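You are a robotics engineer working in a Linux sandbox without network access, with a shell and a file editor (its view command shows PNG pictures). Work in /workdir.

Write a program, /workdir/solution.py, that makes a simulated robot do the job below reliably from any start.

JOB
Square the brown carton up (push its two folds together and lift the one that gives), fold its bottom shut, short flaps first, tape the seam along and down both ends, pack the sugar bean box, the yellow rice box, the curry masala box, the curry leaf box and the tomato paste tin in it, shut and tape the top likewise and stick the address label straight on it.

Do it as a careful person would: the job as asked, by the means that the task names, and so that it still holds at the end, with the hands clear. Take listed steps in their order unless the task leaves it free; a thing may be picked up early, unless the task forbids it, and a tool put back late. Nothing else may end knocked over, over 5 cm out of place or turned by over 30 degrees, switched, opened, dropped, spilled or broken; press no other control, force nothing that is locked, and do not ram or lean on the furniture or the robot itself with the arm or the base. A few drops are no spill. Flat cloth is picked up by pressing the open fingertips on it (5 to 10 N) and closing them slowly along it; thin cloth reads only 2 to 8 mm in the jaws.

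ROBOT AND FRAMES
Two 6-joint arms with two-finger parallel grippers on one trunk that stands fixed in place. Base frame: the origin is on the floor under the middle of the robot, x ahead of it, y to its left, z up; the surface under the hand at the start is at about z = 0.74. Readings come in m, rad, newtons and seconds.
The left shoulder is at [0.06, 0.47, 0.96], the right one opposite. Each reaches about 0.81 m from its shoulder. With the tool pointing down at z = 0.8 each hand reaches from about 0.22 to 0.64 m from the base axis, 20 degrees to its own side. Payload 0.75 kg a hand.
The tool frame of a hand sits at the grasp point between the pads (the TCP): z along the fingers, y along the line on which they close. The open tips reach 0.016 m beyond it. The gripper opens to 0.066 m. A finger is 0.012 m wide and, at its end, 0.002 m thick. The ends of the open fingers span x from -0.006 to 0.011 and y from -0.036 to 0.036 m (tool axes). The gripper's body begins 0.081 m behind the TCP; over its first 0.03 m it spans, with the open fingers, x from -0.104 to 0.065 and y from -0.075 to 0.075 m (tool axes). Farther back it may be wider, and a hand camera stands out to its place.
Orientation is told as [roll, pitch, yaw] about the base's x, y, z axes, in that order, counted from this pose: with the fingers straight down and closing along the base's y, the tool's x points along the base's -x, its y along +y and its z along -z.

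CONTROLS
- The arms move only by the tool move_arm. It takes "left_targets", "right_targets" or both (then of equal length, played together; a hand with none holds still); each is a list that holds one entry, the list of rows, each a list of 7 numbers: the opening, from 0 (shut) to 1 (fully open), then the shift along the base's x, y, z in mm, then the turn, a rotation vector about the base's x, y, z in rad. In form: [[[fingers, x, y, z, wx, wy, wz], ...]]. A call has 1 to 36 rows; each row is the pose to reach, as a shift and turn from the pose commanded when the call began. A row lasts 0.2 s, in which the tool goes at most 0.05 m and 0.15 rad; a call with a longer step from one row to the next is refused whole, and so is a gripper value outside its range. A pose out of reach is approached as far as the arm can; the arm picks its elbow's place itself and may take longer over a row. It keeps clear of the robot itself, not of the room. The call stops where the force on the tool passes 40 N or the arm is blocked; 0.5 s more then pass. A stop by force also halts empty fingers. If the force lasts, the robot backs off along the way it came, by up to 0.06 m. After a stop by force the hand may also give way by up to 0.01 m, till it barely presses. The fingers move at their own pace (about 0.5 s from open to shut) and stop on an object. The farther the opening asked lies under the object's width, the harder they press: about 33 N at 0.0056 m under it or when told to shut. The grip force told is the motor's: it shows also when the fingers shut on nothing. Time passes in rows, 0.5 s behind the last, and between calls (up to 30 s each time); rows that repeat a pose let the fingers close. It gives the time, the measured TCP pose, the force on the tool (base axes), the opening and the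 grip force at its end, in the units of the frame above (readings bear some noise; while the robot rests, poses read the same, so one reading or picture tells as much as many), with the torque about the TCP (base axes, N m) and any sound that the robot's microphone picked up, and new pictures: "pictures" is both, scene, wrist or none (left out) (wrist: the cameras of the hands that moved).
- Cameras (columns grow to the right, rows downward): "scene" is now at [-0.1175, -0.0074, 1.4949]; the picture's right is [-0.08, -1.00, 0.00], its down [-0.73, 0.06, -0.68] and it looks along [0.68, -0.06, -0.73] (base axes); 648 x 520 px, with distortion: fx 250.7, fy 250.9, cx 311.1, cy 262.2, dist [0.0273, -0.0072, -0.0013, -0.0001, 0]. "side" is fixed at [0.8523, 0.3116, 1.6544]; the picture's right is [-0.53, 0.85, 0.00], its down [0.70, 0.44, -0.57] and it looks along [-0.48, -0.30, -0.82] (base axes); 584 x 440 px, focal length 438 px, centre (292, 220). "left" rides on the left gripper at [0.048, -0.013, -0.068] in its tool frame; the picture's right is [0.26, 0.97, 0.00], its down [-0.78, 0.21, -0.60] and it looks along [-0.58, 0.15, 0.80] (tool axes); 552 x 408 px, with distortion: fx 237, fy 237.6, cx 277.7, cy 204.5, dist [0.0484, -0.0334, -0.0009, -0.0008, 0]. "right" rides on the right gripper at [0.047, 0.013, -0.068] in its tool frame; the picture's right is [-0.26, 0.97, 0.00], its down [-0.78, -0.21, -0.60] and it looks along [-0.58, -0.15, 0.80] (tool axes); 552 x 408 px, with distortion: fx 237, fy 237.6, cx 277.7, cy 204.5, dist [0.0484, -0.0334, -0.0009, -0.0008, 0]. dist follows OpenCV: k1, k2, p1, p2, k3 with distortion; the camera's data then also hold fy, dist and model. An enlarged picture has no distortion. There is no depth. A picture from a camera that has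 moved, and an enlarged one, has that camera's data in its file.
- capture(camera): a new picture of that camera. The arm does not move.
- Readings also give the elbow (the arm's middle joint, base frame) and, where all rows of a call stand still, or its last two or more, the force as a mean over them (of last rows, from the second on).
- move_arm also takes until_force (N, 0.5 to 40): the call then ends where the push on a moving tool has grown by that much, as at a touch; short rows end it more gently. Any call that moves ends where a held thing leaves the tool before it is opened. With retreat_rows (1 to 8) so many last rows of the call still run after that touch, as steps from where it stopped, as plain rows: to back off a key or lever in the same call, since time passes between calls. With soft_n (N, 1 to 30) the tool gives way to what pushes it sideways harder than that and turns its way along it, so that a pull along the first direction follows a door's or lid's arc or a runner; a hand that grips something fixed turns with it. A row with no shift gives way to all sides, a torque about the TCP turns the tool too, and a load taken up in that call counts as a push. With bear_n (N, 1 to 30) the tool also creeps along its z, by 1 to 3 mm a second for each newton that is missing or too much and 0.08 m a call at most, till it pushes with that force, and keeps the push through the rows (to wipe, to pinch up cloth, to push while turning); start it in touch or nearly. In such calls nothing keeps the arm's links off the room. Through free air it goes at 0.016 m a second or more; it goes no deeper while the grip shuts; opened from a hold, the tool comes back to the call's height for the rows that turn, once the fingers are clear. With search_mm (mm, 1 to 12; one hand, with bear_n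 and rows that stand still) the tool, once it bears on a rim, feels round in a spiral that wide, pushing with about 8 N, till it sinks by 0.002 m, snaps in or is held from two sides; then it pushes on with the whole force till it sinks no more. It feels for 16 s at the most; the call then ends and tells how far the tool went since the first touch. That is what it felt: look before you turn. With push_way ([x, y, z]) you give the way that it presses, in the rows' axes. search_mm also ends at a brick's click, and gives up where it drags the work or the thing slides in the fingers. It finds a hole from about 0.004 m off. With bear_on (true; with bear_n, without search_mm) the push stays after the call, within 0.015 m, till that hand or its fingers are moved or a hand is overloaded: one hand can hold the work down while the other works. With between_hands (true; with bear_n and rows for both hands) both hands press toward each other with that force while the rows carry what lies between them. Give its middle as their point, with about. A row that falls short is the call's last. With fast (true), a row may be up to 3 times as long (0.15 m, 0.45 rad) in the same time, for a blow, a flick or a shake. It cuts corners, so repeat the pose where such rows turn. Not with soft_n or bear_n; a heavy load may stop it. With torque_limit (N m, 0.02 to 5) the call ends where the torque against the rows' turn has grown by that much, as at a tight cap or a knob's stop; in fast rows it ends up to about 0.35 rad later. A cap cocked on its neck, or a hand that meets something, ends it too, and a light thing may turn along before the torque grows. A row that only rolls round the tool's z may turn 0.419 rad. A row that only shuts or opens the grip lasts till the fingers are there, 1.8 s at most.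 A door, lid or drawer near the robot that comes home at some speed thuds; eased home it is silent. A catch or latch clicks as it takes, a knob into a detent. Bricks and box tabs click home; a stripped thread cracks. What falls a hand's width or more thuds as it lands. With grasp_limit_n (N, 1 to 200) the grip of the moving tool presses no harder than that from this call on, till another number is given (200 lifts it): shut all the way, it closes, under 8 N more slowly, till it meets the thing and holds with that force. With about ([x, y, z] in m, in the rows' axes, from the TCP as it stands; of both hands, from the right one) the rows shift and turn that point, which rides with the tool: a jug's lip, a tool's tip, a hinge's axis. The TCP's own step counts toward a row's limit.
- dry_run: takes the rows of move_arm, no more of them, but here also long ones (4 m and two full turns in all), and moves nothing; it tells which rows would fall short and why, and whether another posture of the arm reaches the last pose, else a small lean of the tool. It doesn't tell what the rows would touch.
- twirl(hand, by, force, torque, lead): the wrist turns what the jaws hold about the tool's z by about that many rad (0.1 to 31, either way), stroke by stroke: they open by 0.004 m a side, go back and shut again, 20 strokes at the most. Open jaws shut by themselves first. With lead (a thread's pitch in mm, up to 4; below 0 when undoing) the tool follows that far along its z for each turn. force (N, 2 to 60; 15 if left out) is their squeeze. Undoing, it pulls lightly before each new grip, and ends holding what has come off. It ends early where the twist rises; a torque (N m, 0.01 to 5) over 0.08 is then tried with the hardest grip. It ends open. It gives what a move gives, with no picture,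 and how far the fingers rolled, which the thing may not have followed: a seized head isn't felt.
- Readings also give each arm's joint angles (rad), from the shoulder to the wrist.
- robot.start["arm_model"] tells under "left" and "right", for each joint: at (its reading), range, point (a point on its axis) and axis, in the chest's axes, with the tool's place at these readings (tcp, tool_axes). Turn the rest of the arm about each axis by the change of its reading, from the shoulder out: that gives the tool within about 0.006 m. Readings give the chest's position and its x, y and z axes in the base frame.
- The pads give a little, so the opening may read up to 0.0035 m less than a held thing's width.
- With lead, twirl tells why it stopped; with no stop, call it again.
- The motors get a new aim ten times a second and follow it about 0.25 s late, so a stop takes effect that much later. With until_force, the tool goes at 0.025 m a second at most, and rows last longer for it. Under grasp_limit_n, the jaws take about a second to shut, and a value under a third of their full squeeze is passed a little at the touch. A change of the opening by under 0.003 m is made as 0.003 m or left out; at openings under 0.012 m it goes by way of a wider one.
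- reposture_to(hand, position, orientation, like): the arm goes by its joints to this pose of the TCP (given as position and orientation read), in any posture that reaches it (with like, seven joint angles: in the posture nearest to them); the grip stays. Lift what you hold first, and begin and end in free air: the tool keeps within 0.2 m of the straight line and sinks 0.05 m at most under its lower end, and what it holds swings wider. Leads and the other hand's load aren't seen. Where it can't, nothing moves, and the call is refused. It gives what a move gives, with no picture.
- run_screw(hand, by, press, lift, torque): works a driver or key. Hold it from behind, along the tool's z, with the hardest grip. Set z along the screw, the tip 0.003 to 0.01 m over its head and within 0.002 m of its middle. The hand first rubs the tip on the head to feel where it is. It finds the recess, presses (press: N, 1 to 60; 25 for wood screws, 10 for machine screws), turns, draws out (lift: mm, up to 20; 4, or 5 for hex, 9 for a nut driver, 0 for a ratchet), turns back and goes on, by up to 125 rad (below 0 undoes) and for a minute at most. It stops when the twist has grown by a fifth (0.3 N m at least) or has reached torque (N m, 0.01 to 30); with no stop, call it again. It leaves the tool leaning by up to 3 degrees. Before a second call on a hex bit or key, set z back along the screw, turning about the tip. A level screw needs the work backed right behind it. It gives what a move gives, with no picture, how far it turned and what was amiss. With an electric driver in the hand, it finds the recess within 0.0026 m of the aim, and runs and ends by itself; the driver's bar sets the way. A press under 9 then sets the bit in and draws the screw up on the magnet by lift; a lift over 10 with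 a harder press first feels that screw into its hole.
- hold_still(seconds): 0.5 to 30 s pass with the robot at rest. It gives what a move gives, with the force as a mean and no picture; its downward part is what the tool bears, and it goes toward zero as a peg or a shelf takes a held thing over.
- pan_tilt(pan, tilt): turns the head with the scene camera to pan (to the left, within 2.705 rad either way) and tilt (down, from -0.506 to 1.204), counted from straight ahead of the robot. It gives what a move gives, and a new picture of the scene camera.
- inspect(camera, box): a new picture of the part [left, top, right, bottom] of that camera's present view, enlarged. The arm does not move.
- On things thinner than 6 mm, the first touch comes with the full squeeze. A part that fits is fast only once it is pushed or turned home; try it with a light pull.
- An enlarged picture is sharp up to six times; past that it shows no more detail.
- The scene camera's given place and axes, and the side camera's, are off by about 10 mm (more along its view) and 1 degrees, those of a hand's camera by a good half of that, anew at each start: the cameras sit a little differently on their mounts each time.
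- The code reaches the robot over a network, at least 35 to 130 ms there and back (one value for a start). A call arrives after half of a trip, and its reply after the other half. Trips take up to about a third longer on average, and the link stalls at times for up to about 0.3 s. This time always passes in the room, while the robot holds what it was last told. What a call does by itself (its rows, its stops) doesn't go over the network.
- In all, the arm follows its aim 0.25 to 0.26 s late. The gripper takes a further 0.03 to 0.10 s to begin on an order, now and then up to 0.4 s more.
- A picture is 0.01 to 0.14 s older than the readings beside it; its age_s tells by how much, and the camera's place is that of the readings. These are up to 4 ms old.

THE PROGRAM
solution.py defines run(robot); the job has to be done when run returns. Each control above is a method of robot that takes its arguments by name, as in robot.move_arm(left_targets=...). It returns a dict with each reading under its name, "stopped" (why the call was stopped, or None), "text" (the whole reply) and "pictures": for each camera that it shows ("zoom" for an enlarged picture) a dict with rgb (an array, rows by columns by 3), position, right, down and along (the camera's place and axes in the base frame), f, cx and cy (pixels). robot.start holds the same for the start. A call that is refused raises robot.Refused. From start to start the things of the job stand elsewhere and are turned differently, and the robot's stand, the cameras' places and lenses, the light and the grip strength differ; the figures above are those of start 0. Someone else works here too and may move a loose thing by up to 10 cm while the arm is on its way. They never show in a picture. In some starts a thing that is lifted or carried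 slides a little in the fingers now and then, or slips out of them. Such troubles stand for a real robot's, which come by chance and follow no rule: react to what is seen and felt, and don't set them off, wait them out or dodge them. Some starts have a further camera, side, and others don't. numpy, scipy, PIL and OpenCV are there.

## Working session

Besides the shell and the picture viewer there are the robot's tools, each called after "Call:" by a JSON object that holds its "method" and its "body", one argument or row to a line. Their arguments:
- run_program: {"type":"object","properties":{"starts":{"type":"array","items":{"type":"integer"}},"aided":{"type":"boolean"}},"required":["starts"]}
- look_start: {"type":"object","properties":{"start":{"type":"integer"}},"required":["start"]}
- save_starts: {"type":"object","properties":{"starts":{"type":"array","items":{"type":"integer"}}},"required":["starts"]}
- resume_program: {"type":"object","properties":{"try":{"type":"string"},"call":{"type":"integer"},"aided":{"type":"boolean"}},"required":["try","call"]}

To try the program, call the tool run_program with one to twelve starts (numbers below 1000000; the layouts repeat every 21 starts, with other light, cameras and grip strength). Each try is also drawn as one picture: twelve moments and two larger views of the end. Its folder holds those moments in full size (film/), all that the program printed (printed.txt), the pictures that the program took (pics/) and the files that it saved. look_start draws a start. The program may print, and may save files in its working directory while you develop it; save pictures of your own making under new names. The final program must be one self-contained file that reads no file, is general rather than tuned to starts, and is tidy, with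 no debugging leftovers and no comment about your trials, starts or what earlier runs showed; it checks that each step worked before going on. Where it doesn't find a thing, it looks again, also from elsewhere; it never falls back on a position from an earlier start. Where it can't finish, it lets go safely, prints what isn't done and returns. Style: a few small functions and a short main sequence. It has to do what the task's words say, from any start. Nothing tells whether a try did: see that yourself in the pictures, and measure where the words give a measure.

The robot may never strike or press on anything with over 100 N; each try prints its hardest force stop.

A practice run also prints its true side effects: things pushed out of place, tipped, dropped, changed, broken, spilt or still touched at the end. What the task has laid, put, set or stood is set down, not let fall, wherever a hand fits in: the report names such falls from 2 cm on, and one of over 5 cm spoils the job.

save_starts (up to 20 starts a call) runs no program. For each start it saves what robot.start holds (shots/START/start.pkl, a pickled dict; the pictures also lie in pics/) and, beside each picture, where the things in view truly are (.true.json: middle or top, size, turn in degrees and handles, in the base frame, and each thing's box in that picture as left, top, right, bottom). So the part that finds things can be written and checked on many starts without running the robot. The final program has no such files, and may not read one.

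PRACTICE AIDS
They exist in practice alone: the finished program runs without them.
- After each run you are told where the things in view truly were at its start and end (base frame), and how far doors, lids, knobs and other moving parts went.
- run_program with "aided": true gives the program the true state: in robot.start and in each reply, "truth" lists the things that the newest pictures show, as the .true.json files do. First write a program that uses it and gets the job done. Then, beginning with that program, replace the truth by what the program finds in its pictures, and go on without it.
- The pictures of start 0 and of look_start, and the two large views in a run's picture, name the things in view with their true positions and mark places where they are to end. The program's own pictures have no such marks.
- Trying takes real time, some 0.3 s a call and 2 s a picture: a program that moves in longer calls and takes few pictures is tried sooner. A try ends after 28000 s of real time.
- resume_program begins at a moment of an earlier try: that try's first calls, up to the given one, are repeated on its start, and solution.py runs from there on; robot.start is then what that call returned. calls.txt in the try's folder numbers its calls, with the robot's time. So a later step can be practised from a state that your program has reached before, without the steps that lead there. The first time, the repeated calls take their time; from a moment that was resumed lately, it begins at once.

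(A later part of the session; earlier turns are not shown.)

```bash
cd /workdir; cat src/d_erect.py
```

```text
# ---------------------------------------------------------------- squaring up

WORKING_YAW = np.radians(160)
WORKING_POSE = vec(*SPOT[:2], WORKING_YAW)


def nail(arm, at, u, lean=16):
    """The pose that sets the edge of the shut fingertips against a fold of the lying carton."""
    n = np.cross(Z, u)
    return by_tip(at, facing(rot(n, arm.side * lean) @ -Z, n, arm.side * u), 0.011)


def nail_of(p, R):
    return p + R @ vec(0.011, 0, TIP)


def at_fold(arm, pose, out, up, lean=16, ahead=-0.02):
    """The nail pose so far beyond one fold of the flat carton, and above the table."""
    return nail(arm, on_table([vec(arm.side * (0.205 + out), ahead, up)], pose)[0], heading(pose[2]), lean)


def on_sheet(arm, pose, up=0.013):
    """The pose that presses on the flat carton; only upright fingers touch it with their rubber."""
    return at_fold(arm, pose, -0.05, up, 3, -0.036)


def beside_fold(arm, pose):
    return at_fold(arm, pose, 0.01, 0.001)


def plan_squaring(rig, bench, pose):
    """Where to slide the flat carton so that both hands have room at its folds, and which goods are then in the way."""
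    hands = [at_fold(arm, vec(0, 0, 0), *place) for arm, *place in (
        (rig.right, 0.012, 0), (rig.left, 0.012, 0), (rig.left, -0.017, 0.012, 25), (rig.left, -0.045, 0.027, 33))]
    hands = np.concatenate([p - TABLE * Z + hand_points(0) @ R.T for p, R in hands])
    hands, sheet = hands[hands[:, 2] < 0.09], lattice((-0.205, 0.205), (-0.137, 0.137), (0.005, 0.005), step=0.025)
    limit = max(on_table([sheet], pose)[0][:, 0].max(), 0.53)
    fixed = np.array([*on_table(FEEDER, bench.label), *on_table(GUN, bench.gun.pose)])
    in_working_place = {thing for thing, at in bench.goods.items() if clearance(filling(thing, at), WORKING_PLACE) < 0}

    def judge(goal):
        way = [on_table([sheet], pose + t * (goal - pose))[0] for t in (0.3, 0.6, 1) if (goal != pose).any()]
        points = np.concatenate(on_table([hands], goal) + way)
        goods = {thing for thing, at in bench.goods.items() if clearance(points, solid(thing.size, at)[None]) < 0.004}
        ahead, touches = 0.205 * np.cos(goal[2]), [(beside_fold, goal)] + [(on_sheet, pose), (on_sheet, goal)] * bool(way)
        margin = min(arm.margin(joints_for(arm.side, *touch(arm, at))) for arm in rig.arms for touch, at in touches)
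        cost = (sum(1 + thing.round for thing in goods - in_working_place) + 4 * moved(pose, goal, 0.2) + 0.2 * bool(way)
                - 300 * min(clearance(points, fixed), 0.01) + 100 * max(points[:, 0].max() - limit, 0) * bool(way)
                + 100 * max(0.35 - goal[0] - ahead, 0) + 50 * max(0.31 - goal[0] + ahead, 0) + 20 * (margin < 0.15))
        return cost, goal, goods | in_working_place

    shifts = itertools.product(np.arange(-2, 5) * 0.02, np.arange(-2, 7) * 0.02, np.radians(range(-15, 16, 5)))
    return min((judge(pose + shift) for shift in shifts), key=lambda plan: plan[0])[1:]


def touch_down(job, pose, touch):
    """Set both hands down on or beside the flat carton; slanting towards the shoulder keeps the joints' friction low."""
    rig = job.rig
    ends = {arm: touch(arm, pose) for arm in rig.arms}
    ways = {arm: [(p + rise * Z + 0.008 * arm.outward(p), R) for rise in (0.07, 0.011)] for arm, (p, R) in ends.items()}
    for arm in rig.arms:
        rig.reach(arm, ways[arm] + [ends[arm]], 0, height=0.95)
    if not still_flat(job.eyes, pose):
        raise Failed('the carton has been moved')
    rig.move({arm: way[1:] for arm, way in ways.items()}, speed=0.06)
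    rig.move({arm: [end] for arm, end in ends.items()}, speed=0.02)
    rig.show('down')  #D
    if any(arm.lag(-Z) > 0.0065 for arm in rig.arms):
        raise Failed('the fingers did not get down to the carton')


def slide_flat(job, pose, goal):
    """Press lightly on the flat carton and slide it along the table."""
    rig = job.rig
    touch_down(job, pose, on_sheet)
    rig.move({arm: [on_sheet(arm, at, 0.008 + arm.lag(-Z)) for at in (pose, goal)] for arm in rig.arms}, speed=0.04)
    rig.show('slid')  #D
    rig.move({arm: [(arm.p + 0.05 * Z,)] for arm in rig.arms}, speed=0.06)
    rig.park()


def make_room(job):
    """Move the goods that are in the way, and bring the flat carton to where it can be squared."""
    rig, bench = job.rig, job.bench
    bench.look()
    pose = locate_flat(job.eyes)[0]
    goal, goods = plan_squaring(rig, bench, pose)
    log('room', pose, goal - pose, [thing.name for thing in goods])  #D
    needed = [solid((0.41, 0.27, 0.1), pose), solid((0.52, 0.28, 0.1), goal), *WORKING_PLACE]
    for thing in filter(goods.__contains__, GOODS):
        rig.retry(lambda: bench.set_aside(thing, flat(pose), needed), tries=4)
    if moved(pose, goal, 0.2) > 0.005:
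        slide_flat(job, pose, goal)
    job.carton = locate_flat(job.eyes, goal)[0]
    log('slid', job.carton - goal); rig.ang()  #D
    if moved(job.carton, goal, 0.2) > 0.025:
        raise Failed('the flat carton did not get to its place')


def push_folds(rig, u, push, height):
    """Press the folds together, each just where its two layers meet: the left hand stands and the right one pushes.

    The hands move one way only, since their joints' friction spoils small steps to and fro."""
    left, right = rig.arms
    stop, level = left.p - 0.002 * u, right.p[2] + height
    rig.move({right: [(right.p + (height + 0.011) * Z + 0.002 * u,), (right.p + (height + 0.004) * Z,)]}, speed=0.03)
    for _ in range(16):
        log(round(left.lag(u), 4), round(right.lag(-u), 4), np.round([(left.p - stop) @ u, left.p[2] - stop[2], right.p[2] - level], 4), left.force, right.force)  #D
        missing, above = push - right.lag(-u), max(right.p[2] - level, 0) * (right.lag(-u) < 0.004)
        if missing < 0.001:
            return
        step = 0.0005 if above > 0.0015 else min(missing + 0.001, 0.006)
        rig.move({left: [(left.aim_p + max((stop - left.p) @ u, 0) * u,)], right: [(right.aim_p - step * u - above * Z,)]}, speed=0.03)
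        if left.p[2] > stop[2] + 0.004 or right.p[2] > level + 0.006:
            break
    ease_off(rig, u)
    raise Failed('the fingers slid over the folds')


def ease_off(rig, u):
    rig.move({arm: [(arm.p + 0.006 * arm.side * u + 0.002 * Z,)] for arm in rig.arms}, speed=0.05)


def raise_fold(rig, u):
    """Lift the right fold and bend the walls past square, so that they spring back to it."""
    left, right = rig.arms
    stop, fold = nail_of(left.aim_p, left.aim_R), nail_of(right.p, right.R)
    back, push, span = left.lag(u), right.lag(-u), norm(left.p - right.p)

    def slope(degrees):
        return u * np.cos(np.radians(degrees)) + Z * np.sin(np.radians(degrees))

    def pushing(d):
        slide = np.interp(d, (25, 85), (0, 0.05)) * u
        ease = np.interp(d, (15, 40), (0, 1)) * ((0.003 - back) * u + 0.001 * Z) + np.interp(d, (25, 85), (0, 0.032)) * slope(d)
        press = np.interp(d, (15, 40, 70, 85, 135), (push, 0.005, 0.006, 0.009, 0.008))
        corner = WIDTH * (slope(d) - slope(2)) - press * slope(np.interp(d, (0, 60, 85, 135), (0, 30, 75, 120)))
        return {left: nail(left, stop + slide + ease, u, np.interp(d, (15, 85), (16, 33))), right: nail(right, fold + slide + corner, u)}

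    def bend(arms, angles, speed=0.06):
        rig.move({arm: [pushing(d)[arm] for d in angles] for arm in arms}, speed=speed, spin=0.4)

    bend(rig.arms, (6, 10, 15, 22, 28), speed=0.02)
    rig.show(f'28: {span - norm(left.p - right.p):.4f}'); rig.snap(); rig.ang()  #D
    if not 0.004 < span - norm(left.p - right.p) < 0.02:
        bend(rig.arms, (20, 12, 4))
        ease_off(rig, u)
        raise Failed('the carton did not open')
    bend(rig.arms, np.linspace(35, 87, 8))
    rig.show('87'); rig.snap(); rig.ang()  #D
    rig.shift(left, 0.08 * Z - 0.09 * u)
    rig.park(left)
    bend([right], np.linspace(94, 135, 6))
    rig.show('135', right); rig.snap(); rig.ang()  #D
    rig.call('hold_still', seconds=12)
    bend([right], np.linspace(128, 100, 4))
    rig.shift(right, 0.06 * Z + 0.03 * u, speed=0.08)
    rig.park(right)


def square_up(job):
    pushes = iter(((0.018, 0.0083), (0.02, 0.0095), (0.02, 0.007), (0.021, 0.0083), (0.022, 0.0105)))

    def attempt():
        make_room(job)
        touch_down(job, job.carton, beside_fold)
        push_folds(job.rig, heading(job.carton[2]), *next(pushes))
        raise_fold(job.rig, heading(job.carton[2]))

    job.rig.retry(attempt, tries=5)
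    job.see(tube, near=job.carton - 0.04 * heading(job.carton[2]))


def let_go(rig, *arms):
    """Open the fingers and draw them up off what they held."""
    rig.move({arm: [(None, None, 0.5)] for arm in arms}, hold=2)
    rig.move({arm: [(arm.aim_p + 0.06 * Z, tool(-Z, arm.aim_R[:, 1]))] for arm in arms}, speed=0.08)
    rig.park(*arms)


def plan_standing(rig, pose):
    """Both hands' ways from the short bottom flaps of the lying carton till it stands, and its pose then."""
    centre, yaw = vec(*pose[:2], TABLE), pose[2]
    u, n = heading(yaw), heading(yaw + np.pi / 2)

    def carried(arm, share, clear):
        Q = rot(Z, (-90 - np.degrees(yaw)) * share) @ rot(u, -90 * share)
        up = clear + 0.136 * np.sin(share * np.pi / 2) + 0.0885 * np.cos(share * np.pi / 2)
        held = arm.side * u * (LENGTH + CARD) / 2 - 0.114 * n + min(0.035, pitch / 700) * Z
        return centre + (stand - centre) * share + up * Z + Q @ held, Q @ R

    steps = [(0, 0)] + [(share, 0.055 - 0.04 * share) for share in np.linspace(0, 1, 7)] + [(1, 0)]
    for x, pitch in itertools.product(np.arange(0.37, 0.26, -0.015), (33, 26, 20, 14)):
        stand, R = vec(x, -0.025, TABLE), facing(rot(u, -pitch) @ n, u)
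        ways = {arm: [(carried(arm, 0, 0)[0] - 0.05 * R[:, 2], R)] + [carried(arm, *step) for step in steps] for arm in rig.arms}
        if all(arm.posture(way)[1] > 0.1 and all(clearance(p + HAND @ R.T, STAND[None]) > 0.006 for p, _ in way[:2])
               for arm, way in ways.items()):
            log('pitch', pitch, round(x, 3))  #D
            return ways, vec(*stand[:2], np.pi / 2)
    raise Failed('the lying carton is out of reach')


def carry_by_flaps(rig, ways):
    """Pinch a flap with each hand at the second pose of its way, follow the ways and let go; a stop is left to the next look."""
    for arm, way in ways.items():
        rig.reach(arm, way, 0.6)
    rig.pinch({arm: way[1:2] for arm, way in ways.items()}, CARD)
    with contextlib.suppress(Failed):
        rig.move({arm: way[2:] for arm, way in ways.items()}, speed=0.1, spin=0.5)
    rig.show('carried'); rig.snap(); rig.ang()  #D
    let_go(rig, *ways)


def stand_up(job):
    """Pinch the short bottom flaps of the lying carton and stand it on its top flaps."""
    job.see(tube)
    ways, standing = plan_standing(job.rig, job.carton)
    carry_by_flaps(job.rig, ways)
    job.see(upturned, (0, 0), near=standing)


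def turn_endwise(job):
    """Lift the upturned carton by its short flaps, clear of the table's edge, and turn it to the working place."""
    def way(arm, lean, side):
        def holding(share, clear):
            box = Box(job.carton[:3] + share * (WORKING_POSE - job.carton[:3]), RIMS[upturned])
            return box.at(-arm.side * (LENGTH + CARD) / 2, 0, 0.064 + clear), facing(lean * box.w - Z, box.m, side * box.w)

        p, R = holding(0, 0)
        return [(p - 0.05 * R[:, 2], R), (p, R)] + [holding(share, 0.014) for share in np.linspace(0, 1, 8)] + [holding(1, 0)]

    def best_way(arm):
        return max((way(arm, arm.side * lean, side) for lean in (0.3, 0.15, 0.45, 0, 0.6) for side in (arm.side, -arm.side)),
                   key=lambda poses: min(arm.posture(poses)[1], 0.2))

    job.see(upturned, (0, 0))
    carry_by_flaps(job.rig, {arm: best_way(arm) for arm in job.rig.arms})
    job.see(upturned, (0, 0), near=WORKING_POSE)
    if moved(job.carton[:3], WORKING_POSE, 0.12) > 0.025:
        raise Failed('the carton did not get to the working place')


# ---------------------------------------------------------------- folding

RIMS = {upturned: 0.186, closing: 0.1025}


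class Flap:
    """A flap of the standing carton: a point of its hinge, the outward way, and the tool's axes for each of its angles."""

    def __init__(self, hinge, out, axes, rest=0):
        self.hinge, self.out, self.axes, self.rest = hinge, out, axes, rest

    def pose(self, degrees, off=0.005):
        c, s, r = *heading(np.radians(degrees))[:2], np.interp(degrees, (55, 100), (0.07, 0.045))
        return by_tip(self.hinge + r * (c * Z - s * self.out) + off * (c * self.out + s * Z), self.axes(degrees), 0)

    def arc(self, first, last, count):
        return [self.pose(degrees) for degrees in np.linspace(first, last, count)]


def fold(rig, flaps, angle, seconds=0):
    """Fold flaps in, each with the shut fingers of one hand, and hold them."""
    ways = {arm: [flap.pose(flap.rest, 0.03)] + flap.arc(flap.rest, angle, 12) for arm, flap in flaps.items()}
    for arm, way in ways.items():
        rig.reach(arm, way, 0, height=flaps[arm].hinge[2] + 0.13)
    rig.move(ways, speed=0.08)
    rig.snap(); rig.ang('held'); rig.show('', *flaps)  #D
    if any(norm(arm.aim_p - arm.p) > 0.028 for arm in flaps):
        release(rig, flaps, angle)
        raise Failed('a flap did not give way')
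    if seconds:
        rig.call('hold_still', seconds=seconds)


def release(rig, flaps, angle):
    rig.move({arm: flap.arc(angle, 30, 6) + [(flap.pose(0)[0] + 0.04 * Z,)] for arm, flap in flaps.items()}, speed=0.1)


def far_flap(box, across=0.0):
    def axes(angle):
        lean = np.interp(angle, (0, 45, 90), (0.2, 0.33, 0.25)) * box.m - np.interp(angle, (0, 15, 45), (0.35, 0.3, 0)) * box.w
        return facing(-Z - lean, box.w, -box.m)

    return Flap(box.at(-LENGTH / 2, across, -0.004), -box.m, axes)


def long_flap(box, arm, along=0.0, rest=0):
    out = -arm.side * box.w
    return Flap(box.at(along) + WIDTH / 2 * out, out, lambda _: facing(-Z - 0.8 * out, box.m, out), rest)


def fold_short(job):
    """Bend both short bottom flaps far in, so that they spring back to level."""
    rig = job.rig
    see_at_work(job, upturned, (0, 0), (70, 0))
    box = Box(job.carton, RIMS[upturned])
    near = Flap(box.at(LENGTH / 2, 0, -0.004), box.m,
                lambda angle: facing(-Z - np.interp(angle, (60, 130), (0.5, 0.1)) * box.m, box.w, box.m))
    flaps = {rig.left: near, rig.right: far_flap(box)}
    fold(rig, flaps, 162, 8)
    release(rig, flaps, 162)
    rig.park()
    if job.see(upturned, (95, 0), (45, 0))[0] < 75:
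        raise Failed('the short flaps sprang back')


def hold_shut(rig, box):
    """Press both long flaps down near the near end, with one open finger of the left hand on each."""
    p, R = by_tip(box.at(0.08), facing(-Z - 0.3 * box.m, box.w, box.m), 0)
    rig.reach(rig.left, [(p + 0.08 * Z, R), (p, R)], 1.0, height=p[2] + 0.09)
    rig.go(rig.left, p - 0.014 * Z, speed=0.05)
    rig.show('hold', rig.left)  #D
    if not 0.008 < rig.left.lag(-Z) < 0.024:
        raise Failed('the long flaps did not come to lie flat')


def fold_long(job, shape):
    """Crease both long flaps down over the short ones, and hold them shut."""
    rig = job.rig
    see_at_work(job, shape, (95, 0), (95, 55), (90, 85))
    flaps = {arm: long_flap(Box(job.carton, RIMS[shape]), arm) for arm in rig.arms}
    fold(rig, flaps, 93, 8)
    release(rig, flaps, 93)
    rig.park()
    if job.see(shape, (95, 55), (95, 15), (90, 85))[1] < 35:
        raise Failed('the long flaps sprang back')
    hold_shut(rig, Box(job.carton, RIMS[shape]))


def fold_top(job):
    """Shut the packed carton. The goods leave only the far flap room to be bent far in, so one hand always holds."""
    rig, (left, right) = job.rig, job.rig.arms
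    splay = job.see(opened, (-35, -35))[::-1]
    box = Box(job.carton, RIMS[closing])
    far = far_flap(box, 0.015)
    near = Flap(box.at(LENGTH / 2, 0.028, -0.004), box.m,
                lambda angle: facing(-Z - np.interp(angle, (40, 90), (0.5, 0.2)) * box.m - 0.18 * box.w, box.m, -box.w))
    flaps = {arm: long_flap(box, arm, -0.02, rest) for arm, rest in zip(rig.arms, splay)}
    fold(rig, {left: near, right: far}, 95)
    rig.shift(left, -0.024 * Z, speed=0.04)
    rig.move({right: far.arc(105, 162, 6)}, speed=0.08)
    rig.snap(); rig.ang('far'); rig.show()  #D
    rig.call('hold_still', seconds=8)
    release(rig, {right: far}, 162)
    fold(rig, {right: flaps[right]}, 93)
    rig.shift(right, -0.014 * Z, speed=0.04)
    rig.snap(); rig.ang('right'); rig.show()  #D
    rig.shift(left, 0.12 * Z, speed=0.1)
    fold(rig, {left: flaps[left]}, 96, 8)
    release(rig, {left: flaps[left]}, 96)
    hold_shut(rig, box)
    rig.snap(); rig.ang('shut')  #D
    rig.shift(right, 0.08 * Z - 0.06 * box.w, speed=0.1)
    rig.park(right)
```

```bash
cd /workdir; cat src/c_eyes.py src/f_turn.py src/i_main.py
```

```text
# ---------------------------------------------------------------- looking

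SPOT = vec(0.388, -0.052, TABLE)
PLACES = [vec(x, y, TABLE) for y in (0.36, 0.12, -0.36, -0.12) for x in (0.33, 0.56)]


class Eyes:
    """The cameras, with their true places as far as they are known."""

    def __init__(self, rig):
        self.rig = rig
        self.whole = View(rig.robot.start['pictures']['scene'])
        self.white = {'scene': table_colour([self.whole])}
        self.fix = {name: np.zeros(6) for name in ('scene', 'left', 'right')}
        self.mount = {}
        for arm in rig.arms:
            view = View(rig.robot.start['pictures'][arm.name])
            self.mount[arm.name] = (arm.read_R.T @ (view.position - arm.read_p), arm.read_R.T @ view.axes)

    def on_head(self, view, fix):
        return view.placed(view.position + fix[:3], turn(fix[3:]) @ view.axes)

    def on_hand(self, view, name, p, R, fix):
        position, axes = self.mount[name]
        return view.placed(p + R @ (position + fix[:3]), R @ turn(fix[3:]) @ axes)

    def scene(self, at=SPOT, half=0.3):
        """The scene camera's view, enlarged to so many metres either side of a point."""
        whole = self.on_head(self.whole, self.fix['scene'])
        middle, reach = whole.project(at), half * whole.scale(at) * whole.size / whole.size[0]
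        box = np.r_[np.maximum(middle - reach, 0), np.minimum(middle + reach, whole.size)]
        view = View(self.rig.call('inspect', camera='scene', box=[int(b) for b in box])['pictures']['zoom'])
        return self.on_head(view, self.fix['scene']).balance(self.white['scene'])

    def hand(self, arm):
        view = View(self.rig.call('capture', camera=arm.name)['pictures'][arm.name])
        view = self.on_hand(view, arm.name, arm.p, arm.R, self.fix[arm.name])
        return view.balance(self.white[arm.name]) if arm.name in self.white else view

    def aimed(self, arm, target, along, distance, up):
        """The tool pose at which the hand's camera looks at a point."""
        position, axes = self.mount[arm.name]
        R = tool(along, -up) @ axes.T
        return target - distance * unit(along) - R @ position, R

    def glance(self, arm, at, along, distance):
        """A place as a hand sees it."""
        self.rig.sweep(arm, joints_for(arm.side, *self.aimed(arm, at, along, distance, arm.outward(at))))
        view = self.hand(arm)
        self.rig.park(arm)
        return view

    def from_above(self, at):
        """A place as the nearer free hand sees it, beyond its fingers."""
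        arm = min(self.rig.arms, key=lambda arm: (not self.rig.parked(arm), arm.side * (at[1] + 0.05)))
        out = arm.outward(at)
        lean = np.interp((at - arm.shoulder) @ out, (0.2, 0.5), (-0.35, 0.2))
        return self.glance(arm, at - 0.08 * out, lean * out - Z, 0.4)

    def seek(self, name, find, half, *stages):
        """What find(view, place) gives first, looking at each stage's places from the head and then from a hand."""
        for places in stages:
            for look, at in itertools.product((lambda at: self.scene(at, half), self.from_above), places):
                found = find(look(at), at)
                if found is not None:
                    return found
        raise Failed(f'the {name} was not found')


def survey(rig, eyes, arm, middle, dice, count=12):
    """Pictures of the flat carton from varied postures of one arm, each with its joint readings."""
    postures = []
    for _ in range(20000):
        along = heading(dice.uniform(0, 2 * np.pi)) * dice.uniform(0, 1.3) - Z
        p, R = eyes.aimed(arm, middle + vec(*dice.uniform(-0.05, 0.05, 2), 0), along, dice.uniform(0.27, 0.38), dice.randn(3))
        q = joints_for(arm.side, p, R)
        if len(postures) >= count / 2:
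            q = wrap(q * [1, 1, 1, 1, -1, 1] + [0, 0, 0, np.pi, 0, np.pi])
        if arm.margin(q) > 0.15 and all(0.15 < at[0] < 0.52 and at[1] * arm.side < 0.15 and at[2] > 0.95
                                        for at in (p, p - 0.2 * R[:, 2])):
            postures.append(q)
        if len(postures) == count:
            break
    shots = []
    while postures:
        q = postures.pop(int(np.argmin([norm(q - arm.q) for q in postures])))
        try:
            rig.reposture(arm, q)
        except rig.robot.Refused:
            continue
        shots.append((eyes.hand(arm), arm, arm.q - arm.offset))
    rig.park(arm)
    white = eyes.white.setdefault(arm.name, table_colour([view for view, _, _ in shots]))
    return [(view.balance(white), arm, q) for view, arm, q in shots]


def locate_flat(eyes, guess=None, reaches=(0.05, 0.03, 0.015, 0.008, 0.004)):
    """The flat carton's pose, and the view that shows it."""
    guess = find_flat(eyes.scene(half=0.5)) if guess is None else guess
    view = eyes.scene(vec(*guess[:2], TABLE), 0.3)
    return fit([view], [card_mask(view)], flat, guess, vec(0.03, 0.03, 0.1), reaches)[0], view


def still_flat(eyes, pose):
    """Whether the flat carton still lies at a pose."""
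    seen, view = locate_flat(eyes, pose)
    log('still flat', round(moved(pose, seen, 0.2), 4), round(agreement(view, card_mask(view), flat(seen)), 2))  #D
    return moved(pose, seen, 0.2) < 0.005 and agreement(view, card_mask(view), flat(seen)) > 0.6


def moved(before, after, reach):
    """How far a thing that reaches so far from its middle has moved between two poses."""
    return norm(vec(*(after - before)[:2], reach * wrap(after[2] - before[2])))


def calibrate(rig, eyes):
    """Find the joints' and cameras' true zero from views of the flat carton."""
    dice, roughly = np.random.RandomState(0), (0.06, 0.05, 0.05)
    for _ in range(3):
        pose, scene = locate_flat(eyes, None, roughly)
        shots = [shot for arm in rig.arms for shot in survey(rig, eyes, arm, vec(*pose[:2], TABLE), dice)]
        if moved(pose, locate_flat(eyes, pose, roughly)[0], 0.2) > 0.005:
            continue

        def place(x):
            fix = dict(zip(rig.arms, x[9:].reshape(2, 12)))
            return [eyes.on_head(scene, x[3:9])] + [
                eyes.on_hand(view, arm.name, *chain(arm.side, q + fix[arm][:6])[:2], fix[arm][6:]) for view, arm, q in shots]

        views = [scene] + [view for view, _, _ in shots]
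        spread = np.r_[0.03, 0.03, 0.1, [0.012] * 3, [0.02] * 3, ([0.04] * 6 + [0.005] * 3 + [0.008] * 3) * 2]
        x, support = fit(views, [card_mask(v) for v in views], flat, np.r_[pose, np.zeros(30)],
                         spread, (0.08, 0.05, 0.03, 0.015, 0.008, 0.004, 0.003), place)
        log('calibration', round(support, 2), len(shots), x[:3])  #D
        if support > 0.5:
            eyes.fix['scene'] = x[3:9]
            for arm, fix in zip(rig.arms, x[9:].reshape(2, 12)):
                arm.rezero(fix[:6])
                eyes.fix[arm.name] = fix[6:]
            return rig.park()
    raise Failed('the flat carton was not seen well enough')


def fit_carton(view, shape, guesses):
    """The numbers of a shape of the carton that suit a view best, or None if it has another shape."""
    mask, best = card_mask(view), (0, None)
    for dyaw, dx, dy in itertools.product((0, 0.4, -0.4), (0, 0.07, -0.07), (0, 0.07, -0.07)):
        for guess, first in itertools.product(guesses, (0, 2)):
            shift, spread = vec([dx, dy, dyaw, 0, 0], [0.03, 0.03, 0.15, 0.3, 0.3])[:, :len(guess)]
            x, support = fit([view], [mask], shape, guess + shift, spread, (0.06, 0.03, 0.015, 0.008, 0.004, 0.004)[first:])
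            share = agreement(view, mask, shape(x))
            if share > 0.66 and support > 0.4 and share + support > best[0]:
                best = share + support, x
        if best[0] > 1.3:
            break
    dbg_fit(view, shape, x if best[1] is None else best[1], best[0], (dyaw, dx, dy))  #D
    return best[1]


class Box:
    """Where the standing carton is: the middle of its rim, and its axes towards the near end (m) and the left side (w)."""

    def __init__(self, pose, height):
        self.pose, self.top = pose[:3], vec(*pose[:2], TABLE + height)
        self.m = heading(pose[2])
        self.w = np.cross(self.m, Z)

    def at(self, along, across=0.0, up=0.0):
        return self.top + along * self.m + across * self.w + up * Z


class Job:
    """The robot, and what it knows of the things of the job."""

    def __init__(self, robot):
        self.rig = Rig(robot)
        self.eyes = Eyes(self.rig)
        self.carton = self.bench = self.gun = None

    def see(self, shape, *angles, near=None):
        """Find the carton in a shape, trying each given set of its angles (degrees); gives the angles found."""
        near = self.carton[:3] if near is None else near
        guesses = [np.r_[near, np.radians(degrees)] for degrees in angles or [()]]
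        self.carton = self.eyes.seek('carton in the expected shape', lambda view, _: fit_carton(view, shape, guesses), 0.3,
                                     [np.concatenate(shape(guesses[0])).mean(0)])
        self.rig.ang()  #D
        return np.degrees(self.carton[3:])


# ---------------------------------------------------------------- turning over

END_POSE = vec(0.405, -0.035, np.radians(170))
PACKING_POSE = vec(0.39, -0.034, WORKING_YAW)


def carry_by_walls(rig, pose, goal, tip=0):
    """Hold the upturned carton between the fingertips by its long walls, bring it to a pose and tip it by so many degrees."""
    box, press = Box(pose, 0), 0.0

    def holding(arm, share, clear, gap=0.0):
        t, (x, y, yaw) = np.radians(tip * share), box.pose + (goal - box.pose) * share
        Q = about_z(yaw - box.pose[2]) @ turn(t * box.w)
        middle = vec(x, y, TABLE + clear + 0.136 * np.cos(t) + 0.1235 * np.sin(t))
        touch = middle + Q @ (0.03 * box.m * tip / 90 + 0.015 * Z - arm.side * (WIDTH / 2 + CARD + gap - press) * box.w)
        return by_tip(touch, Q @ facing(arm.side * box.w, box.m))

    def carry(*steps, **options):
        """Move both hands; gives how hard they then squeeze."""
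        rig.move({arm: [holding(arm, *step) for step in steps] for arm in rig.arms}, **options)
        log('squeeze', round(press, 4), [round(float(arm.lag(arm.side * box.w)), 4) for arm in rig.arms], rig.left.force, rig.right.force)  #D
        return np.mean([arm.lag(arm.side * box.w) for arm in rig.arms])

    steps = [(share, 0.012) for share in np.linspace(0, 1, 10)] + [(1, 0)]
    for arm in rig.arms:
        rig.reach(arm, [holding(arm, *step) for step in [(0, 0.03, 0.03), (0, 0)] + steps], 1.0, height=1.02)
    carry((0, 0, 0.012), speed=0.05, free=True)
    rig.settle(*rig.arms)
    while (squeeze := carry((0, 0), speed=0.03)) < 0.008:
        press += min(0.0095 - squeeze, 0.006)
        if press > 0.025:
            raise Failed('the carton is not between the hands')
    for part in (steps[:4], steps[4:7], steps[7:]):
        press += np.clip(0.009 - carry(*part, speed=0.1, spin=0.5), -0.002, 0.003)
        rig.snap(); rig.ang()  #D
    carry((1, 0, press + 0.025), (1, 0.1, press + 0.04), speed=0.08)
    rig.park()


def see_at_work(job, shape, *angles):
    """Find the standing carton and give its flaps' angles; while it is empty, bring it back if it has left the working place."""
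    found = job.see(shape, *angles)
    if shape is upturned and moved(job.carton[:3], WORKING_POSE, 0.12) > 0.035:
        carry_by_walls(job.rig, job.carton, WORKING_POSE)
        return job.see(shape, found, near=WORKING_POSE)
    return found


def tip_on_end(job):
    """Roll the upturned carton onto its far end."""
    job.see(upturned, (90, 90))
    carry_by_walls(job.rig, job.carton, END_POSE, 90)
    job.see(on_end, near=END_POSE)


def set_upright(job):
    """Pinch the long top flaps of the carton that stands on end, roll it onto its bottom and bend those flaps outwards."""
    rig = job.rig
    job.see(on_end)
    box = Box(job.carton, 0)

    def holding(arm, degrees, clear, splay):
        t, (x, y, yaw) = np.radians(degrees), box.pose + (PACKING_POSE - box.pose) * degrees / 90
        Q, out = about_z(yaw - box.pose[2]) @ rot(box.w, degrees), rot(Z, arm.side * splay)
        middle = vec(x, y, TABLE + clear + 0.1235 * np.cos(t) + 0.055 * np.sin(t))
        hinge = 0.0512 * box.m - arm.side * (WIDTH + CARD) / 2 * box.w + 0.028 * Z
        return middle + Q @ (hinge + out @ (0.063 * box.m)), Q @ out @ facing(-box.m - 0.22 * Z, box.w)

    def carry(steps, speed=0.08):
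        rig.move({arm: [holding(arm, *step) for step in steps] for arm in rig.arms}, speed=speed, spin=0.5)
        rig.snap(); rig.ang(); rig.show()  #D

    rolling = [(degrees, 0.01, min(8 + degrees / 3, 28)) for degrees in range(0, 91, 15)] + [(90, 0, 28)]
    splaying = [(90, 0, splay) for splay in np.linspace(37, 65, 4)]
    for arm in rig.arms:
        p, R = holding(arm, 0, 0, 0)
        rig.reach(arm, [(p - 0.05 * R[:, 2], R), (p, R)] + [holding(arm, *step) for step in rolling + splaying], 0.6)
    rig.pinch({arm: [holding(arm, 0, 0, 0)] for arm in rig.arms}, CARD)
    with contextlib.suppress(Failed):
        carry(rolling, speed=0.1)
        carry(splaying)
        rig.call('hold_still', seconds=8)
        carry([(90, 0, 50), (90, 0, 35)])
    rig.move({arm: [(None, None, 0.5)] * 3 + [(arm.aim_p - 0.06 * arm.aim_R[:, 2],)] for arm in rig.arms}, speed=0.08)
    rig.park()
    job.see(opened, (-35, -35), (0, 0), near=PACKING_POSE)


# ---------------------------------------------------------------- the job

def get_ready(job):
    job.rig.park()
    calibrate(job.rig, job.eyes)
    job.gun = Gun(job.rig, job.eyes)
    job.bench = Bench(job.rig, job.eyes, job.gun)


STEPS = (('finding the carton', get_ready, 2),
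         ('squaring the carton up', square_up, 1),
         ('standing it up', stand_up, 3),
         ('turning it to the working place', turn_endwise, 3),
         ('folding the short bottom flaps', fold_short, 3),
         ('shutting and taping the bottom', lambda job: tape_shut(job, upturned), 3),
         ('clearing the tape gun away', lambda job: job.gun.bring_home(), 3),
         ('tipping the carton on end', tip_on_end, 3),
         ('setting it upright', set_upright, 3),
         ('packing the goods', pack, 1),
         ('shutting the top', fold_top, 2),
         ('taping the top', lambda job: tape_shut(job, closing), 3),
         ('sticking the label on', stick_label, 1),
         ('putting the tape gun back', lambda job: job.gun.bring_home(), 3))


def run(robot):
    job = Job(robot)
    for done, (_, step, tries) in enumerate(STEPS):
        try:
            job.rig.retry(lambda: step(job), tries=tries)
        except Failed as trouble:
            with contextlib.suppress(Failed, robot.Refused):
                job.rig.withdraw()
            print(f'Stopped: {trouble}. Not done:', ', '.join(name for name, _, _ in STEPS[done:]))
            return
    print('The carton is packed, taped and labelled.')
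```

```bash
cd /workdir; cat src/b_vision.py
```

```text
# ---------------------------------------------------------------- pictures

class View:
    """An undistorted picture and the pose of its camera."""

    def __init__(self, picture):
        self.f, self.centre = picture['f'], vec(picture['cx'], picture['cy'])
        self.position = vec(*picture['position'])
        self.axes = np.column_stack([picture['right'], picture['down'], picture['along']])
        self.rgb = np.float32(picture['rgb'])
        self.size = vec(*self.rgb.shape[1::-1])
        if 'dist' in picture:
            cx, cy = self.centre - 0.5
            lens, ideal = (vec([self.f, 0, cx], [0, fy, cy], [0, 0, 1]) for fy in (picture.get('fy', self.f), self.f))
            self.rgb = cv2.undistort(self.rgb, lens, vec(*picture['dist']), None, ideal)

    def balance(self, white):
        """Hue, saturation and brightness, with the given colour as grey of brightness 1, and where the robot shows."""
        smooth = cv2.GaussianBlur(self.rgb, (0, 0), 0.8) / np.float32(white)
        self.hue, self.saturation, self.value = cv2.split(cv2.cvtColor(smooth, cv2.COLOR_RGB2HSV))
        on_stand = self.on_level(np.indices(self.value.shape[::-1]).T, STAND[-1, 2])[..., 0] < STAND[-1, 0] + 0.02
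        self.robot = (self.saturation < 0.25) & (self.value < np.where(on_stand, 0.75, 0.47))
        return self

    def placed(self, position, axes):
        view = copy.copy(self)
        view.position, view.axes = position, axes
        return view

    def project(self, points):
        d = (points - self.position) @ self.axes
        return self.centre + self.f * d[..., :2] / np.maximum(d[..., 2:], 0.01)

    def on_level(self, pixels, z):
        xy = (np.asarray(pixels, float) - self.centre) / self.f
        ray = xy @ self.axes[:, :2].T + self.axes[:, 2]
        return self.position + ray * (z - self.position[2]) / np.minimum(ray[..., 2:], -0.01)

    def scale(self, point):
        """Pixels to the metre at a point."""
        return self.f / max((point - self.position) @ self.axes[:, 2], 0.03)

    def shows(self, pixels, border=3):
        return ((pixels > border) & (pixels < self.size - border)).all(-1)

    def colour(self, hue, within, saturation, most=1.0, value=0.2):
        return ((np.abs(wrap(self.hue - hue, 360)) < within) & (self.saturation > saturation)
                & (self.saturation <= most) & (self.value > value))


def sample(image, pixels):
    grid = np.float32(pixels).reshape(-1, pixels.shape[-2], 2) - np.float32(0.5)
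    values = cv2.remap(np.float32(image), grid[..., 0], grid[..., 1], cv2.INTER_LINEAR)
    return values.reshape(pixels.shape[:-1] + image.shape[2:])


def table_grid(step):
    x, y = np.meshgrid(np.arange(0.1, 0.76, step), np.arange(-0.7, 0.7, step), indexing='ij')
    return np.stack([x, y, np.full_like(x, TABLE)], -1)


def table_colour(views):
    grid = table_grid(0.01)[20:52, 20:125].reshape(-1, 3)
    c = np.concatenate([sample(v.rgb, v.project(grid))[v.shows(v.project(grid))] for v in views]) + 1
    grey = c[np.ptp(c, axis=1) < 0.3 * c.max(1)]
    return np.median(grey[grey.max(1) >= np.percentile(grey.max(1), 30)], 0)


def morph(mask, operation, pixels):
    size = 2 * max(int(round(pixels / 2)), 1) + 1
    return cv2.morphologyEx(np.uint8(mask), operation, cv2.getStructuringElement(cv2.MORPH_ELLIPSE, (size, size)))


def blobs(mask):
    """Outlines of the mask's patches, the largest first."""
    found = cv2.findContours(np.uint8(mask), cv2.RETR_EXTERNAL, cv2.CHAIN_APPROX_NONE)[0]
    return sorted(found, key=cv2.contourArea, reverse=True)


def hull(pixels):
    return cv2.convexHull(np.float32(pixels).clip(-9999, 9999))[:, 0]


def painted(view, parts):
    mask = np.zeros(view.rgb.shape[:2], np.uint8)
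    for part in parts:
        cv2.fillConvexPoly(mask, np.int32(16 * hull(view.project(part)) - 8), 1, shift=4)
    return mask


def outline(view, parts):
    """Points on the outline of a shape made of convex parts, as weights of its corners, and their outward normals."""
    pixels = view.project(np.concatenate(parts))
    edges, first = [], 0
    for part in parts:
        ring = first + cv2.convexHull(np.float32(pixels[first:first + len(part)]), returnPoints=False).ravel()
        edges += zip(ring, np.roll(ring, -1))
        first += len(part)
    step = np.clip(np.ptp(pixels, axis=0).max() / 50, 1.5, 7)
    weights, normals = [], []
    for i, j in edges:
        d = pixels[j] - pixels[i]
        count = min(int(round(norm(d) / step)), 200)
        for t in (np.arange(count) + 0.5) / max(count, 1):
            weights.append(np.bincount([i, j], [1 - t, t], len(pixels)))
            normals.append(unit([d[1], -d[0]]))
    weights, normals = np.reshape(weights, (-1, len(pixels))), np.reshape(normals, (-1, 2))
    at = view.project(weights @ np.concatenate(parts))
    free = view.shows(at) & (sample(painted(view, parts), at[:, None] + [[3], [8]] * normals[:, None]) < 0.1).all(1)
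    return weights[free], normals[free]


def match(view, mask, parts, reach):
    """For points of the shape's outline, the nearest edge of the mask; also how many points are not hidden."""
    weights, normals = outline(view, parts)
    if len(weights) == 0:
        return weights, normals, normals, 0
    corners = np.concatenate(parts)
    at = view.project(weights @ corners)
    span = max(int(reach * view.scale(corners.mean(0))), 3)
    steps = np.arange(-span, span + 1.0)
    line = at[:, None] + steps[:, None] * normals[:, None]
    inside = sample(mask, line) > 0.5
    hidden = (sample(morph(view.robot, cv2.MORPH_DILATE, 6), line) > 0) | ~view.shows(line)
    cost = np.where(inside[:, :-1] & ~inside[:, 1:] & ~hidden[:, 1:], np.abs(steps[:-1] + 0.5), np.inf)
    i = np.flatnonzero(np.isfinite(cost.min(1)))
    if len(i) == 0:
        return weights[i], normals[i], normals[i], np.sum(~hidden[:, span])
    edge = line[i, cost.argmin(1)[i]]
    near = np.arange(-2.5, 4)
    change = (np.diff(sample(view.rgb, edge[:, None] + near[:, None] * normals[i, None]), axis=1) ** 2).sum(2) + 1
    edge = edge + normals[i] * (change @ (near[:-1] + 0.5) / change.sum(1))[:, None]
    return weights[i], normals[i], edge, np.sum(~hidden[:, span])


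def fit(views, masks, shape, guess, spread, reaches=(0.03, 0.015, 0.008, 0.004), place=None):
    """Numbers for which the shape's outline lies on the edges of the masks, and the share of it that does.

    With place, the numbers also set the cameras' poses."""
    x = guess = vec(*guess)
    seen = place or (lambda _: views)

    def misses(x):
        corners = np.concatenate(shape(x))
        return np.concatenate([((v.project(weights @ corners) - edge) * normals).sum(1) / s
                               for v, s, (weights, normals, edge, _) in zip(seen(x), scales, matches)])

    for reach in reaches:
        scales = [v.scale(np.concatenate(shape(x)).mean(0)) for v in seen(x)]
        matches = [match(v, mask, shape(x), reach) for v, mask in zip(seen(x), masks)]
        for _ in range(4):
            miss = misses(x)
            slope = np.column_stack([(misses(x + 1e-3 * d) - miss) / 1e-3 for d in np.diag(spread)])
            weight = 1 / (1 + (miss / (reach / 4)) ** 2) / (reach / 2) ** 2
            x = x - spread * np.linalg.solve(slope.T * weight @ slope + np.eye(len(x)),
                                             slope.T * weight @ miss + (x - guess) / spread)
    return x, np.sum(np.abs(misses(x)) < reaches[-1] / 2) / max(sum(m[3] for m in matches), 30)


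def agreement(view, mask, parts):
    """How much more of the mask lies just inside the shape's outline than just outside it."""
    model, scale, seen = painted(view, parts), view.scale(np.concatenate(parts).mean(0)), ~view.robot
    cv2.drawContours(model, blobs(model), -1, 1, cv2.FILLED)
    inside, outside = ((morph(model, way, 0.04 * scale) != morph(model, way, 0.008 * scale)) & seen
                       for way in (cv2.MORPH_ERODE, cv2.MORPH_DILATE))
    return mask[inside].sum() / (inside.sum() + 1) - mask[outside].sum() / (outside.sum() + 1)


# ---------------------------------------------------------------- shapes

def block(xs, ys, zs):
    return vec(*[(x, y, z) for x in xs for y in ys for z in zs])


def drum(x, y, radius, zs):
    return vec(*[vec(x, y, z) + radius * heading(a) for a in np.arange(24) * np.pi / 12 for z in zs])


def lattice(*spans, step=0.013):
    return block(*[np.linspace(a, b, int((b - a) / step) + 2) for a, b in spans])


def on_table(parts, pose):
    """The parts of a shape at a pose (x, y, yaw) on the table."""
    return [part @ about_z(pose[2]).T + vec(pose[0], pose[1], TABLE) for part in parts]


def solid(size, pose, floor=0.0):
    return on_table([block((-size[0] / 2, size[0] / 2), (-size[1] / 2, size[1] / 2), (floor, floor + size[2]))], pose)[0]


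def card_mask(view):
    return morph(view.colour(33, 11, 0.24, 0.58, 0.3), cv2.MORPH_CLOSE, view.f / 45)


STAND = block((-0.3, 0.17), (-0.7, 0.7), (0.6, 0.83))
LENGTH, WIDTH, WALL, FLAP, CARD = 0.24, 0.17, 0.10, 0.085, 0.0035
LYING, STANDING, ON_END = np.column_stack([X, Z, -Y]), np.eye(3), np.column_stack([Z, Y, -X])
OPEN, SHUT = np.zeros(4), np.full(4, np.pi / 2)


def carton(pose, stance, walls=np.pi / 2, upper=OPEN, lower=OPEN):
    """The carton's twelve panels; the flaps' angles go round from the end that its yaw points to."""
    a, b = LENGTH / 2 * X, WIDTH / 2 * heading(walls)
    corners = [a - b, a + b, b - a, -a - b, a - b]
    parts = []
    for k, (p, q) in enumerate(zip(corners, corners[1:])):
        along, half = unit(q - p), norm(q - p) / 2
        out = vec(along[1], -along[0], 0)
        parts.append((p + q) / 2 + block((-half, half), (0, CARD), (-WALL / 2, WALL / 2)) @ [along, out, Z])
        for up, angle in ((Z, upper[k]), (-Z, lower[k])):
            c, s = np.cos(angle), np.sin(angle)
            flap = block((0.003 - half, half - 0.003), (0, CARD), (0, FLAP)) @ [along, c * out + s * up, c * up - s * out]
            parts.append((p + q) / 2 + up * (0.0512 if k % 2 else 0.048) + flap)
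    parts = np.array(parts) @ stance.T
    return on_table(parts - parts[..., 2].min() * Z, pose)


def flat(x):
    return carton(x, LYING, np.radians(2))


def tube(x):
    return carton(x, LYING)


def upturned(x):
    """Standing on its top flaps; x[3] is the angle of the short bottom flaps, x[4] that of the long ones."""
    return carton(x, STANDING, upper=x[[3, 4, 3, 4]])


def on_end(x):
    return carton(x, ON_END, upper=SHUT)


def opened(x):
    """Upright and open; x[3] and x[4] are the angles of the long top flaps."""
    return carton(x, STANDING, upper=vec(0, x[3], 0, x[4]), lower=SHUT)


def closing(x):
    """Upright; x[3] is the angle of the short top flaps, x[4] that of the long ones."""
    return carton(x, STANDING, upper=x[[3, 4, 3, 4]], lower=SHUT)


def find_flat(view):
    """Pose of the flat carton: the best place for its rectangle on a plan of the table."""
    grid = table_grid(0.005)
    plan = sample(card_mask(view), view.project(grid))
    x, y = np.meshgrid(*[np.arange(-52, 53) * 0.005] * 2, indexing='ij')
    best = (0,)
    for yaw in np.radians(np.arange(-180, 0, 3)):
        c, s = heading(yaw)[:2]
        cover = cv2.filter2D(plan, -1, np.float32((np.abs(c * x + s * y) < 0.206) & (np.abs(c * y - s * x) < 0.136)),
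                             borderType=cv2.BORDER_CONSTANT)
        best = max(best, (cover.max(), *grid.reshape(-1, 3)[cover.argmax(), :2], yaw))
    return vec(*best[1:])


class Thing:
    """A loose thing, known by its size and main colour."""

    def __init__(self, name, size, colour, bridge=0.026):
        self.name, self.size, self.colour, self.bridge = name, vec(*size), colour, bridge
        self.round = size[0] == size[1]

    def shape(self, pose, view, floor=0.0):
        """The coloured part: a whole box, or the side of a tin that faces the camera."""
        length, width, height = self.size
        if not self.round:
            return [solid(self.size, pose, floor)]
        to = view.position[:2] - pose[:2]
        angles = np.linspace(-0.95, 0.95, 9) * np.arccos(min(width / 2 / norm(to), 0.9))
        return on_table([vec(*[0.49 * width * heading(a) + (floor + z) * Z for a in pair for z in (0.003, height - 0.003)])
                         for pair in zip(angles, angles[1:])], (*pose[:2], np.arctan2(to[1], to[0])))

    def mask(self, view, at):
        """Its colour, with the print on it bridged; in a close view, thin stray edges are cleared first."""
        mask, scale = view.colour(*self.colour), view.scale(at)
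        if scale > 1500:
            mask = morph(mask, cv2.MORPH_OPEN, 0.002 * scale)
        return morph(morph(mask, cv2.MORPH_CLOSE, self.bridge * scale), cv2.MORPH_OPEN, 0.002 * scale)

    def track(self, view, pose, floor=0.0):
        """Its pose (x, y, yaw) if it lies about where it is expected, else None."""
        mask, expected = self.mask(view, vec(*pose[:2], TABLE + floor)), painted(view, self.shape(pose, view, floor))
        if not self.round:
            patches = [cv2.fillConvexPoly(np.zeros_like(mask), np.int32(hull(blob)), 1) for blob in blobs(mask)[:12]]
            mask = max(patches, key=lambda patch: np.sum(patch & expected), default=mask)
        pose, support = fit([view], [mask], lambda x: self.shape(x, view, floor), pose, vec(0.02, 0.02, 0.3), (0.012, 0.008, 0.005))
        self.dbg = support  #D
        return pose if support > 0.45 else None

    def has_top(self, view, pose):
        """Whether its top shows where it should: the bare lid of a tin, or a box's white stripe."""
        length, width, height = self.size
        pixels = view.project(on_table([lattice((-0.35 * length, 0.35 * length), (-0.35 * width, 0.35 * width),
                                                (height, height), step=0.004)], pose)[0])
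        bare = (sample(view.saturation, pixels) < 0.3) & view.shows(pixels)
        return bare.mean() > 0.9 if self.round else np.mean(bare & (sample(view.value, pixels) > 1)) > 0.1

    def candidates(self, view, near, within, floor=0.0):
        """Poses of the patches of its colour that have its outline, the likeliest first."""
        near = vec(*near[:2], TABLE + floor + self.size[2] / 2)
        found = []
        for blob in blobs(self.mask(view, near))[:12]:
            ring = hull(blob + 0.5)
            middle = view.on_level((ring.min(0) + ring.max(0)) / 2, near[2])
            if not 0.1 < middle[0] < 0.76 or norm(middle - near) > within or not view.shows(ring, 1).all():
                continue
            likeness = []
            for yaw in np.radians(np.arange(0, 10 if self.round else 180, 10)):
                model = hull(view.project(np.concatenate(self.shape(vec(*middle[:2], yaw), view, floor))))
                shift = (ring.min(0) + ring.max(0) - model.min(0) - model.max(0)) / 2
                common = cv2.intersectConvexConvex(ring, model + shift)[0]
                likeness.append((common / (cv2.contourArea(ring) + cv2.contourArea(model) - common),
                                 *view.on_level(view.project(middle) + shift, near[2])[:2], yaw))
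            found.append(max(likeness))
        poses = (self.track(view, vec(*pose), floor) for score, *pose in sorted(found, reverse=True)
                 if score > (0.45 if self.round else 0.6))
        return (pose for pose in poses if pose is not None)

    def find(self, view, near):
        """Its pose on the table, or None."""
        return next((pose for pose in self.candidates(view, near, 0.35) if self.has_top(view, pose)), None)


RED, TAPE = (2, 11, 0.4), (28, 11, 0.58)
SUGAR = Thing('sugar bean box', (0.11, 0.056, 0.042), RED)
RICE = Thing('yellow rice box', (0.11, 0.056, 0.042), (220, 28, 0.2))
MASALA = Thing('curry masala box', (0.085, 0.05, 0.03), (24, 11, 0.62))
LEAF = Thing('curry leaf box', (0.08, 0.046, 0.028), (110, 38, 0.22))
TIN = Thing('tomato paste tin', (0.054, 0.054, 0.038), RED, bridge=0.012)
GOODS = (SUGAR, RICE, MASALA, LEAF, TIN)
HANDLE = Thing('tape gun', (0.128, 0.019, 0.03), RED, bridge=0)
GUN_LEVEL = 0.029
GUN_RED = [block((-0.064, 0.064), (-0.0093, 0.0093), (-0.0147, 0.0147)), drum(0.124, 0.027, 0.0372, (0.024,))]
LABEL = Thing('address label', (0.114, 0.076, 0.001), (0, 181, -1, 0.25, 1.3), bridge=0.012)
FEEDER_TOP = 0.0745


def track_gun(view, pose):
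    """Pose of the lying tape gun near a guess, and the share of its red parts' outline that is found."""
    parts = [part + GUN_LEVEL * Z for part in GUN_RED]
    return fit([view], [view.colour(*RED)], lambda x: on_table(parts, x), pose, vec(0.02, 0.02, 0.2), (0.02, 0.01, 0.005, 0.004))


def find_gun(view, near):
    """Pose of the lying tape gun and the side that is up (1: the red hub of its roll, -1: its plate), or None."""
    def share(pose, side, radius, colour):
        pixels = view.project(on_table([drum(0.124, 0.027 * side, radius, (0.053,))], pose)[0])
        return sample(view.colour(*colour), pixels).mean()

    for handle in HANDLE.candidates(view, near, 0.35, GUN_LEVEL - 0.015):
        poses = [vec(*handle[:2], wrap(handle[2] + about)) for about in (0, np.pi)]
        for pose, support in (track_gun(view, pose) for pose in poses):
            if support > 0.5 and share(pose, 1, 0.028, RED) > 0.7:
                return pose, 1
        for pose in poses:
            if share(pose, -1, 0.046, TAPE) > 0.25 and 0.1 < share(pose, -1, 0.03, RED) < 0.6:
                return pose, -1
    return None


def find_label(view, near):
    """Pose of the label on its feeder, heading away from its free end, or None."""
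    pose = next(LABEL.candidates(view, near, 0.3, FEEDER_TOP), None)
    return None if pose is None else vec(*pose[:2], wrap(pose[2], np.pi))
```

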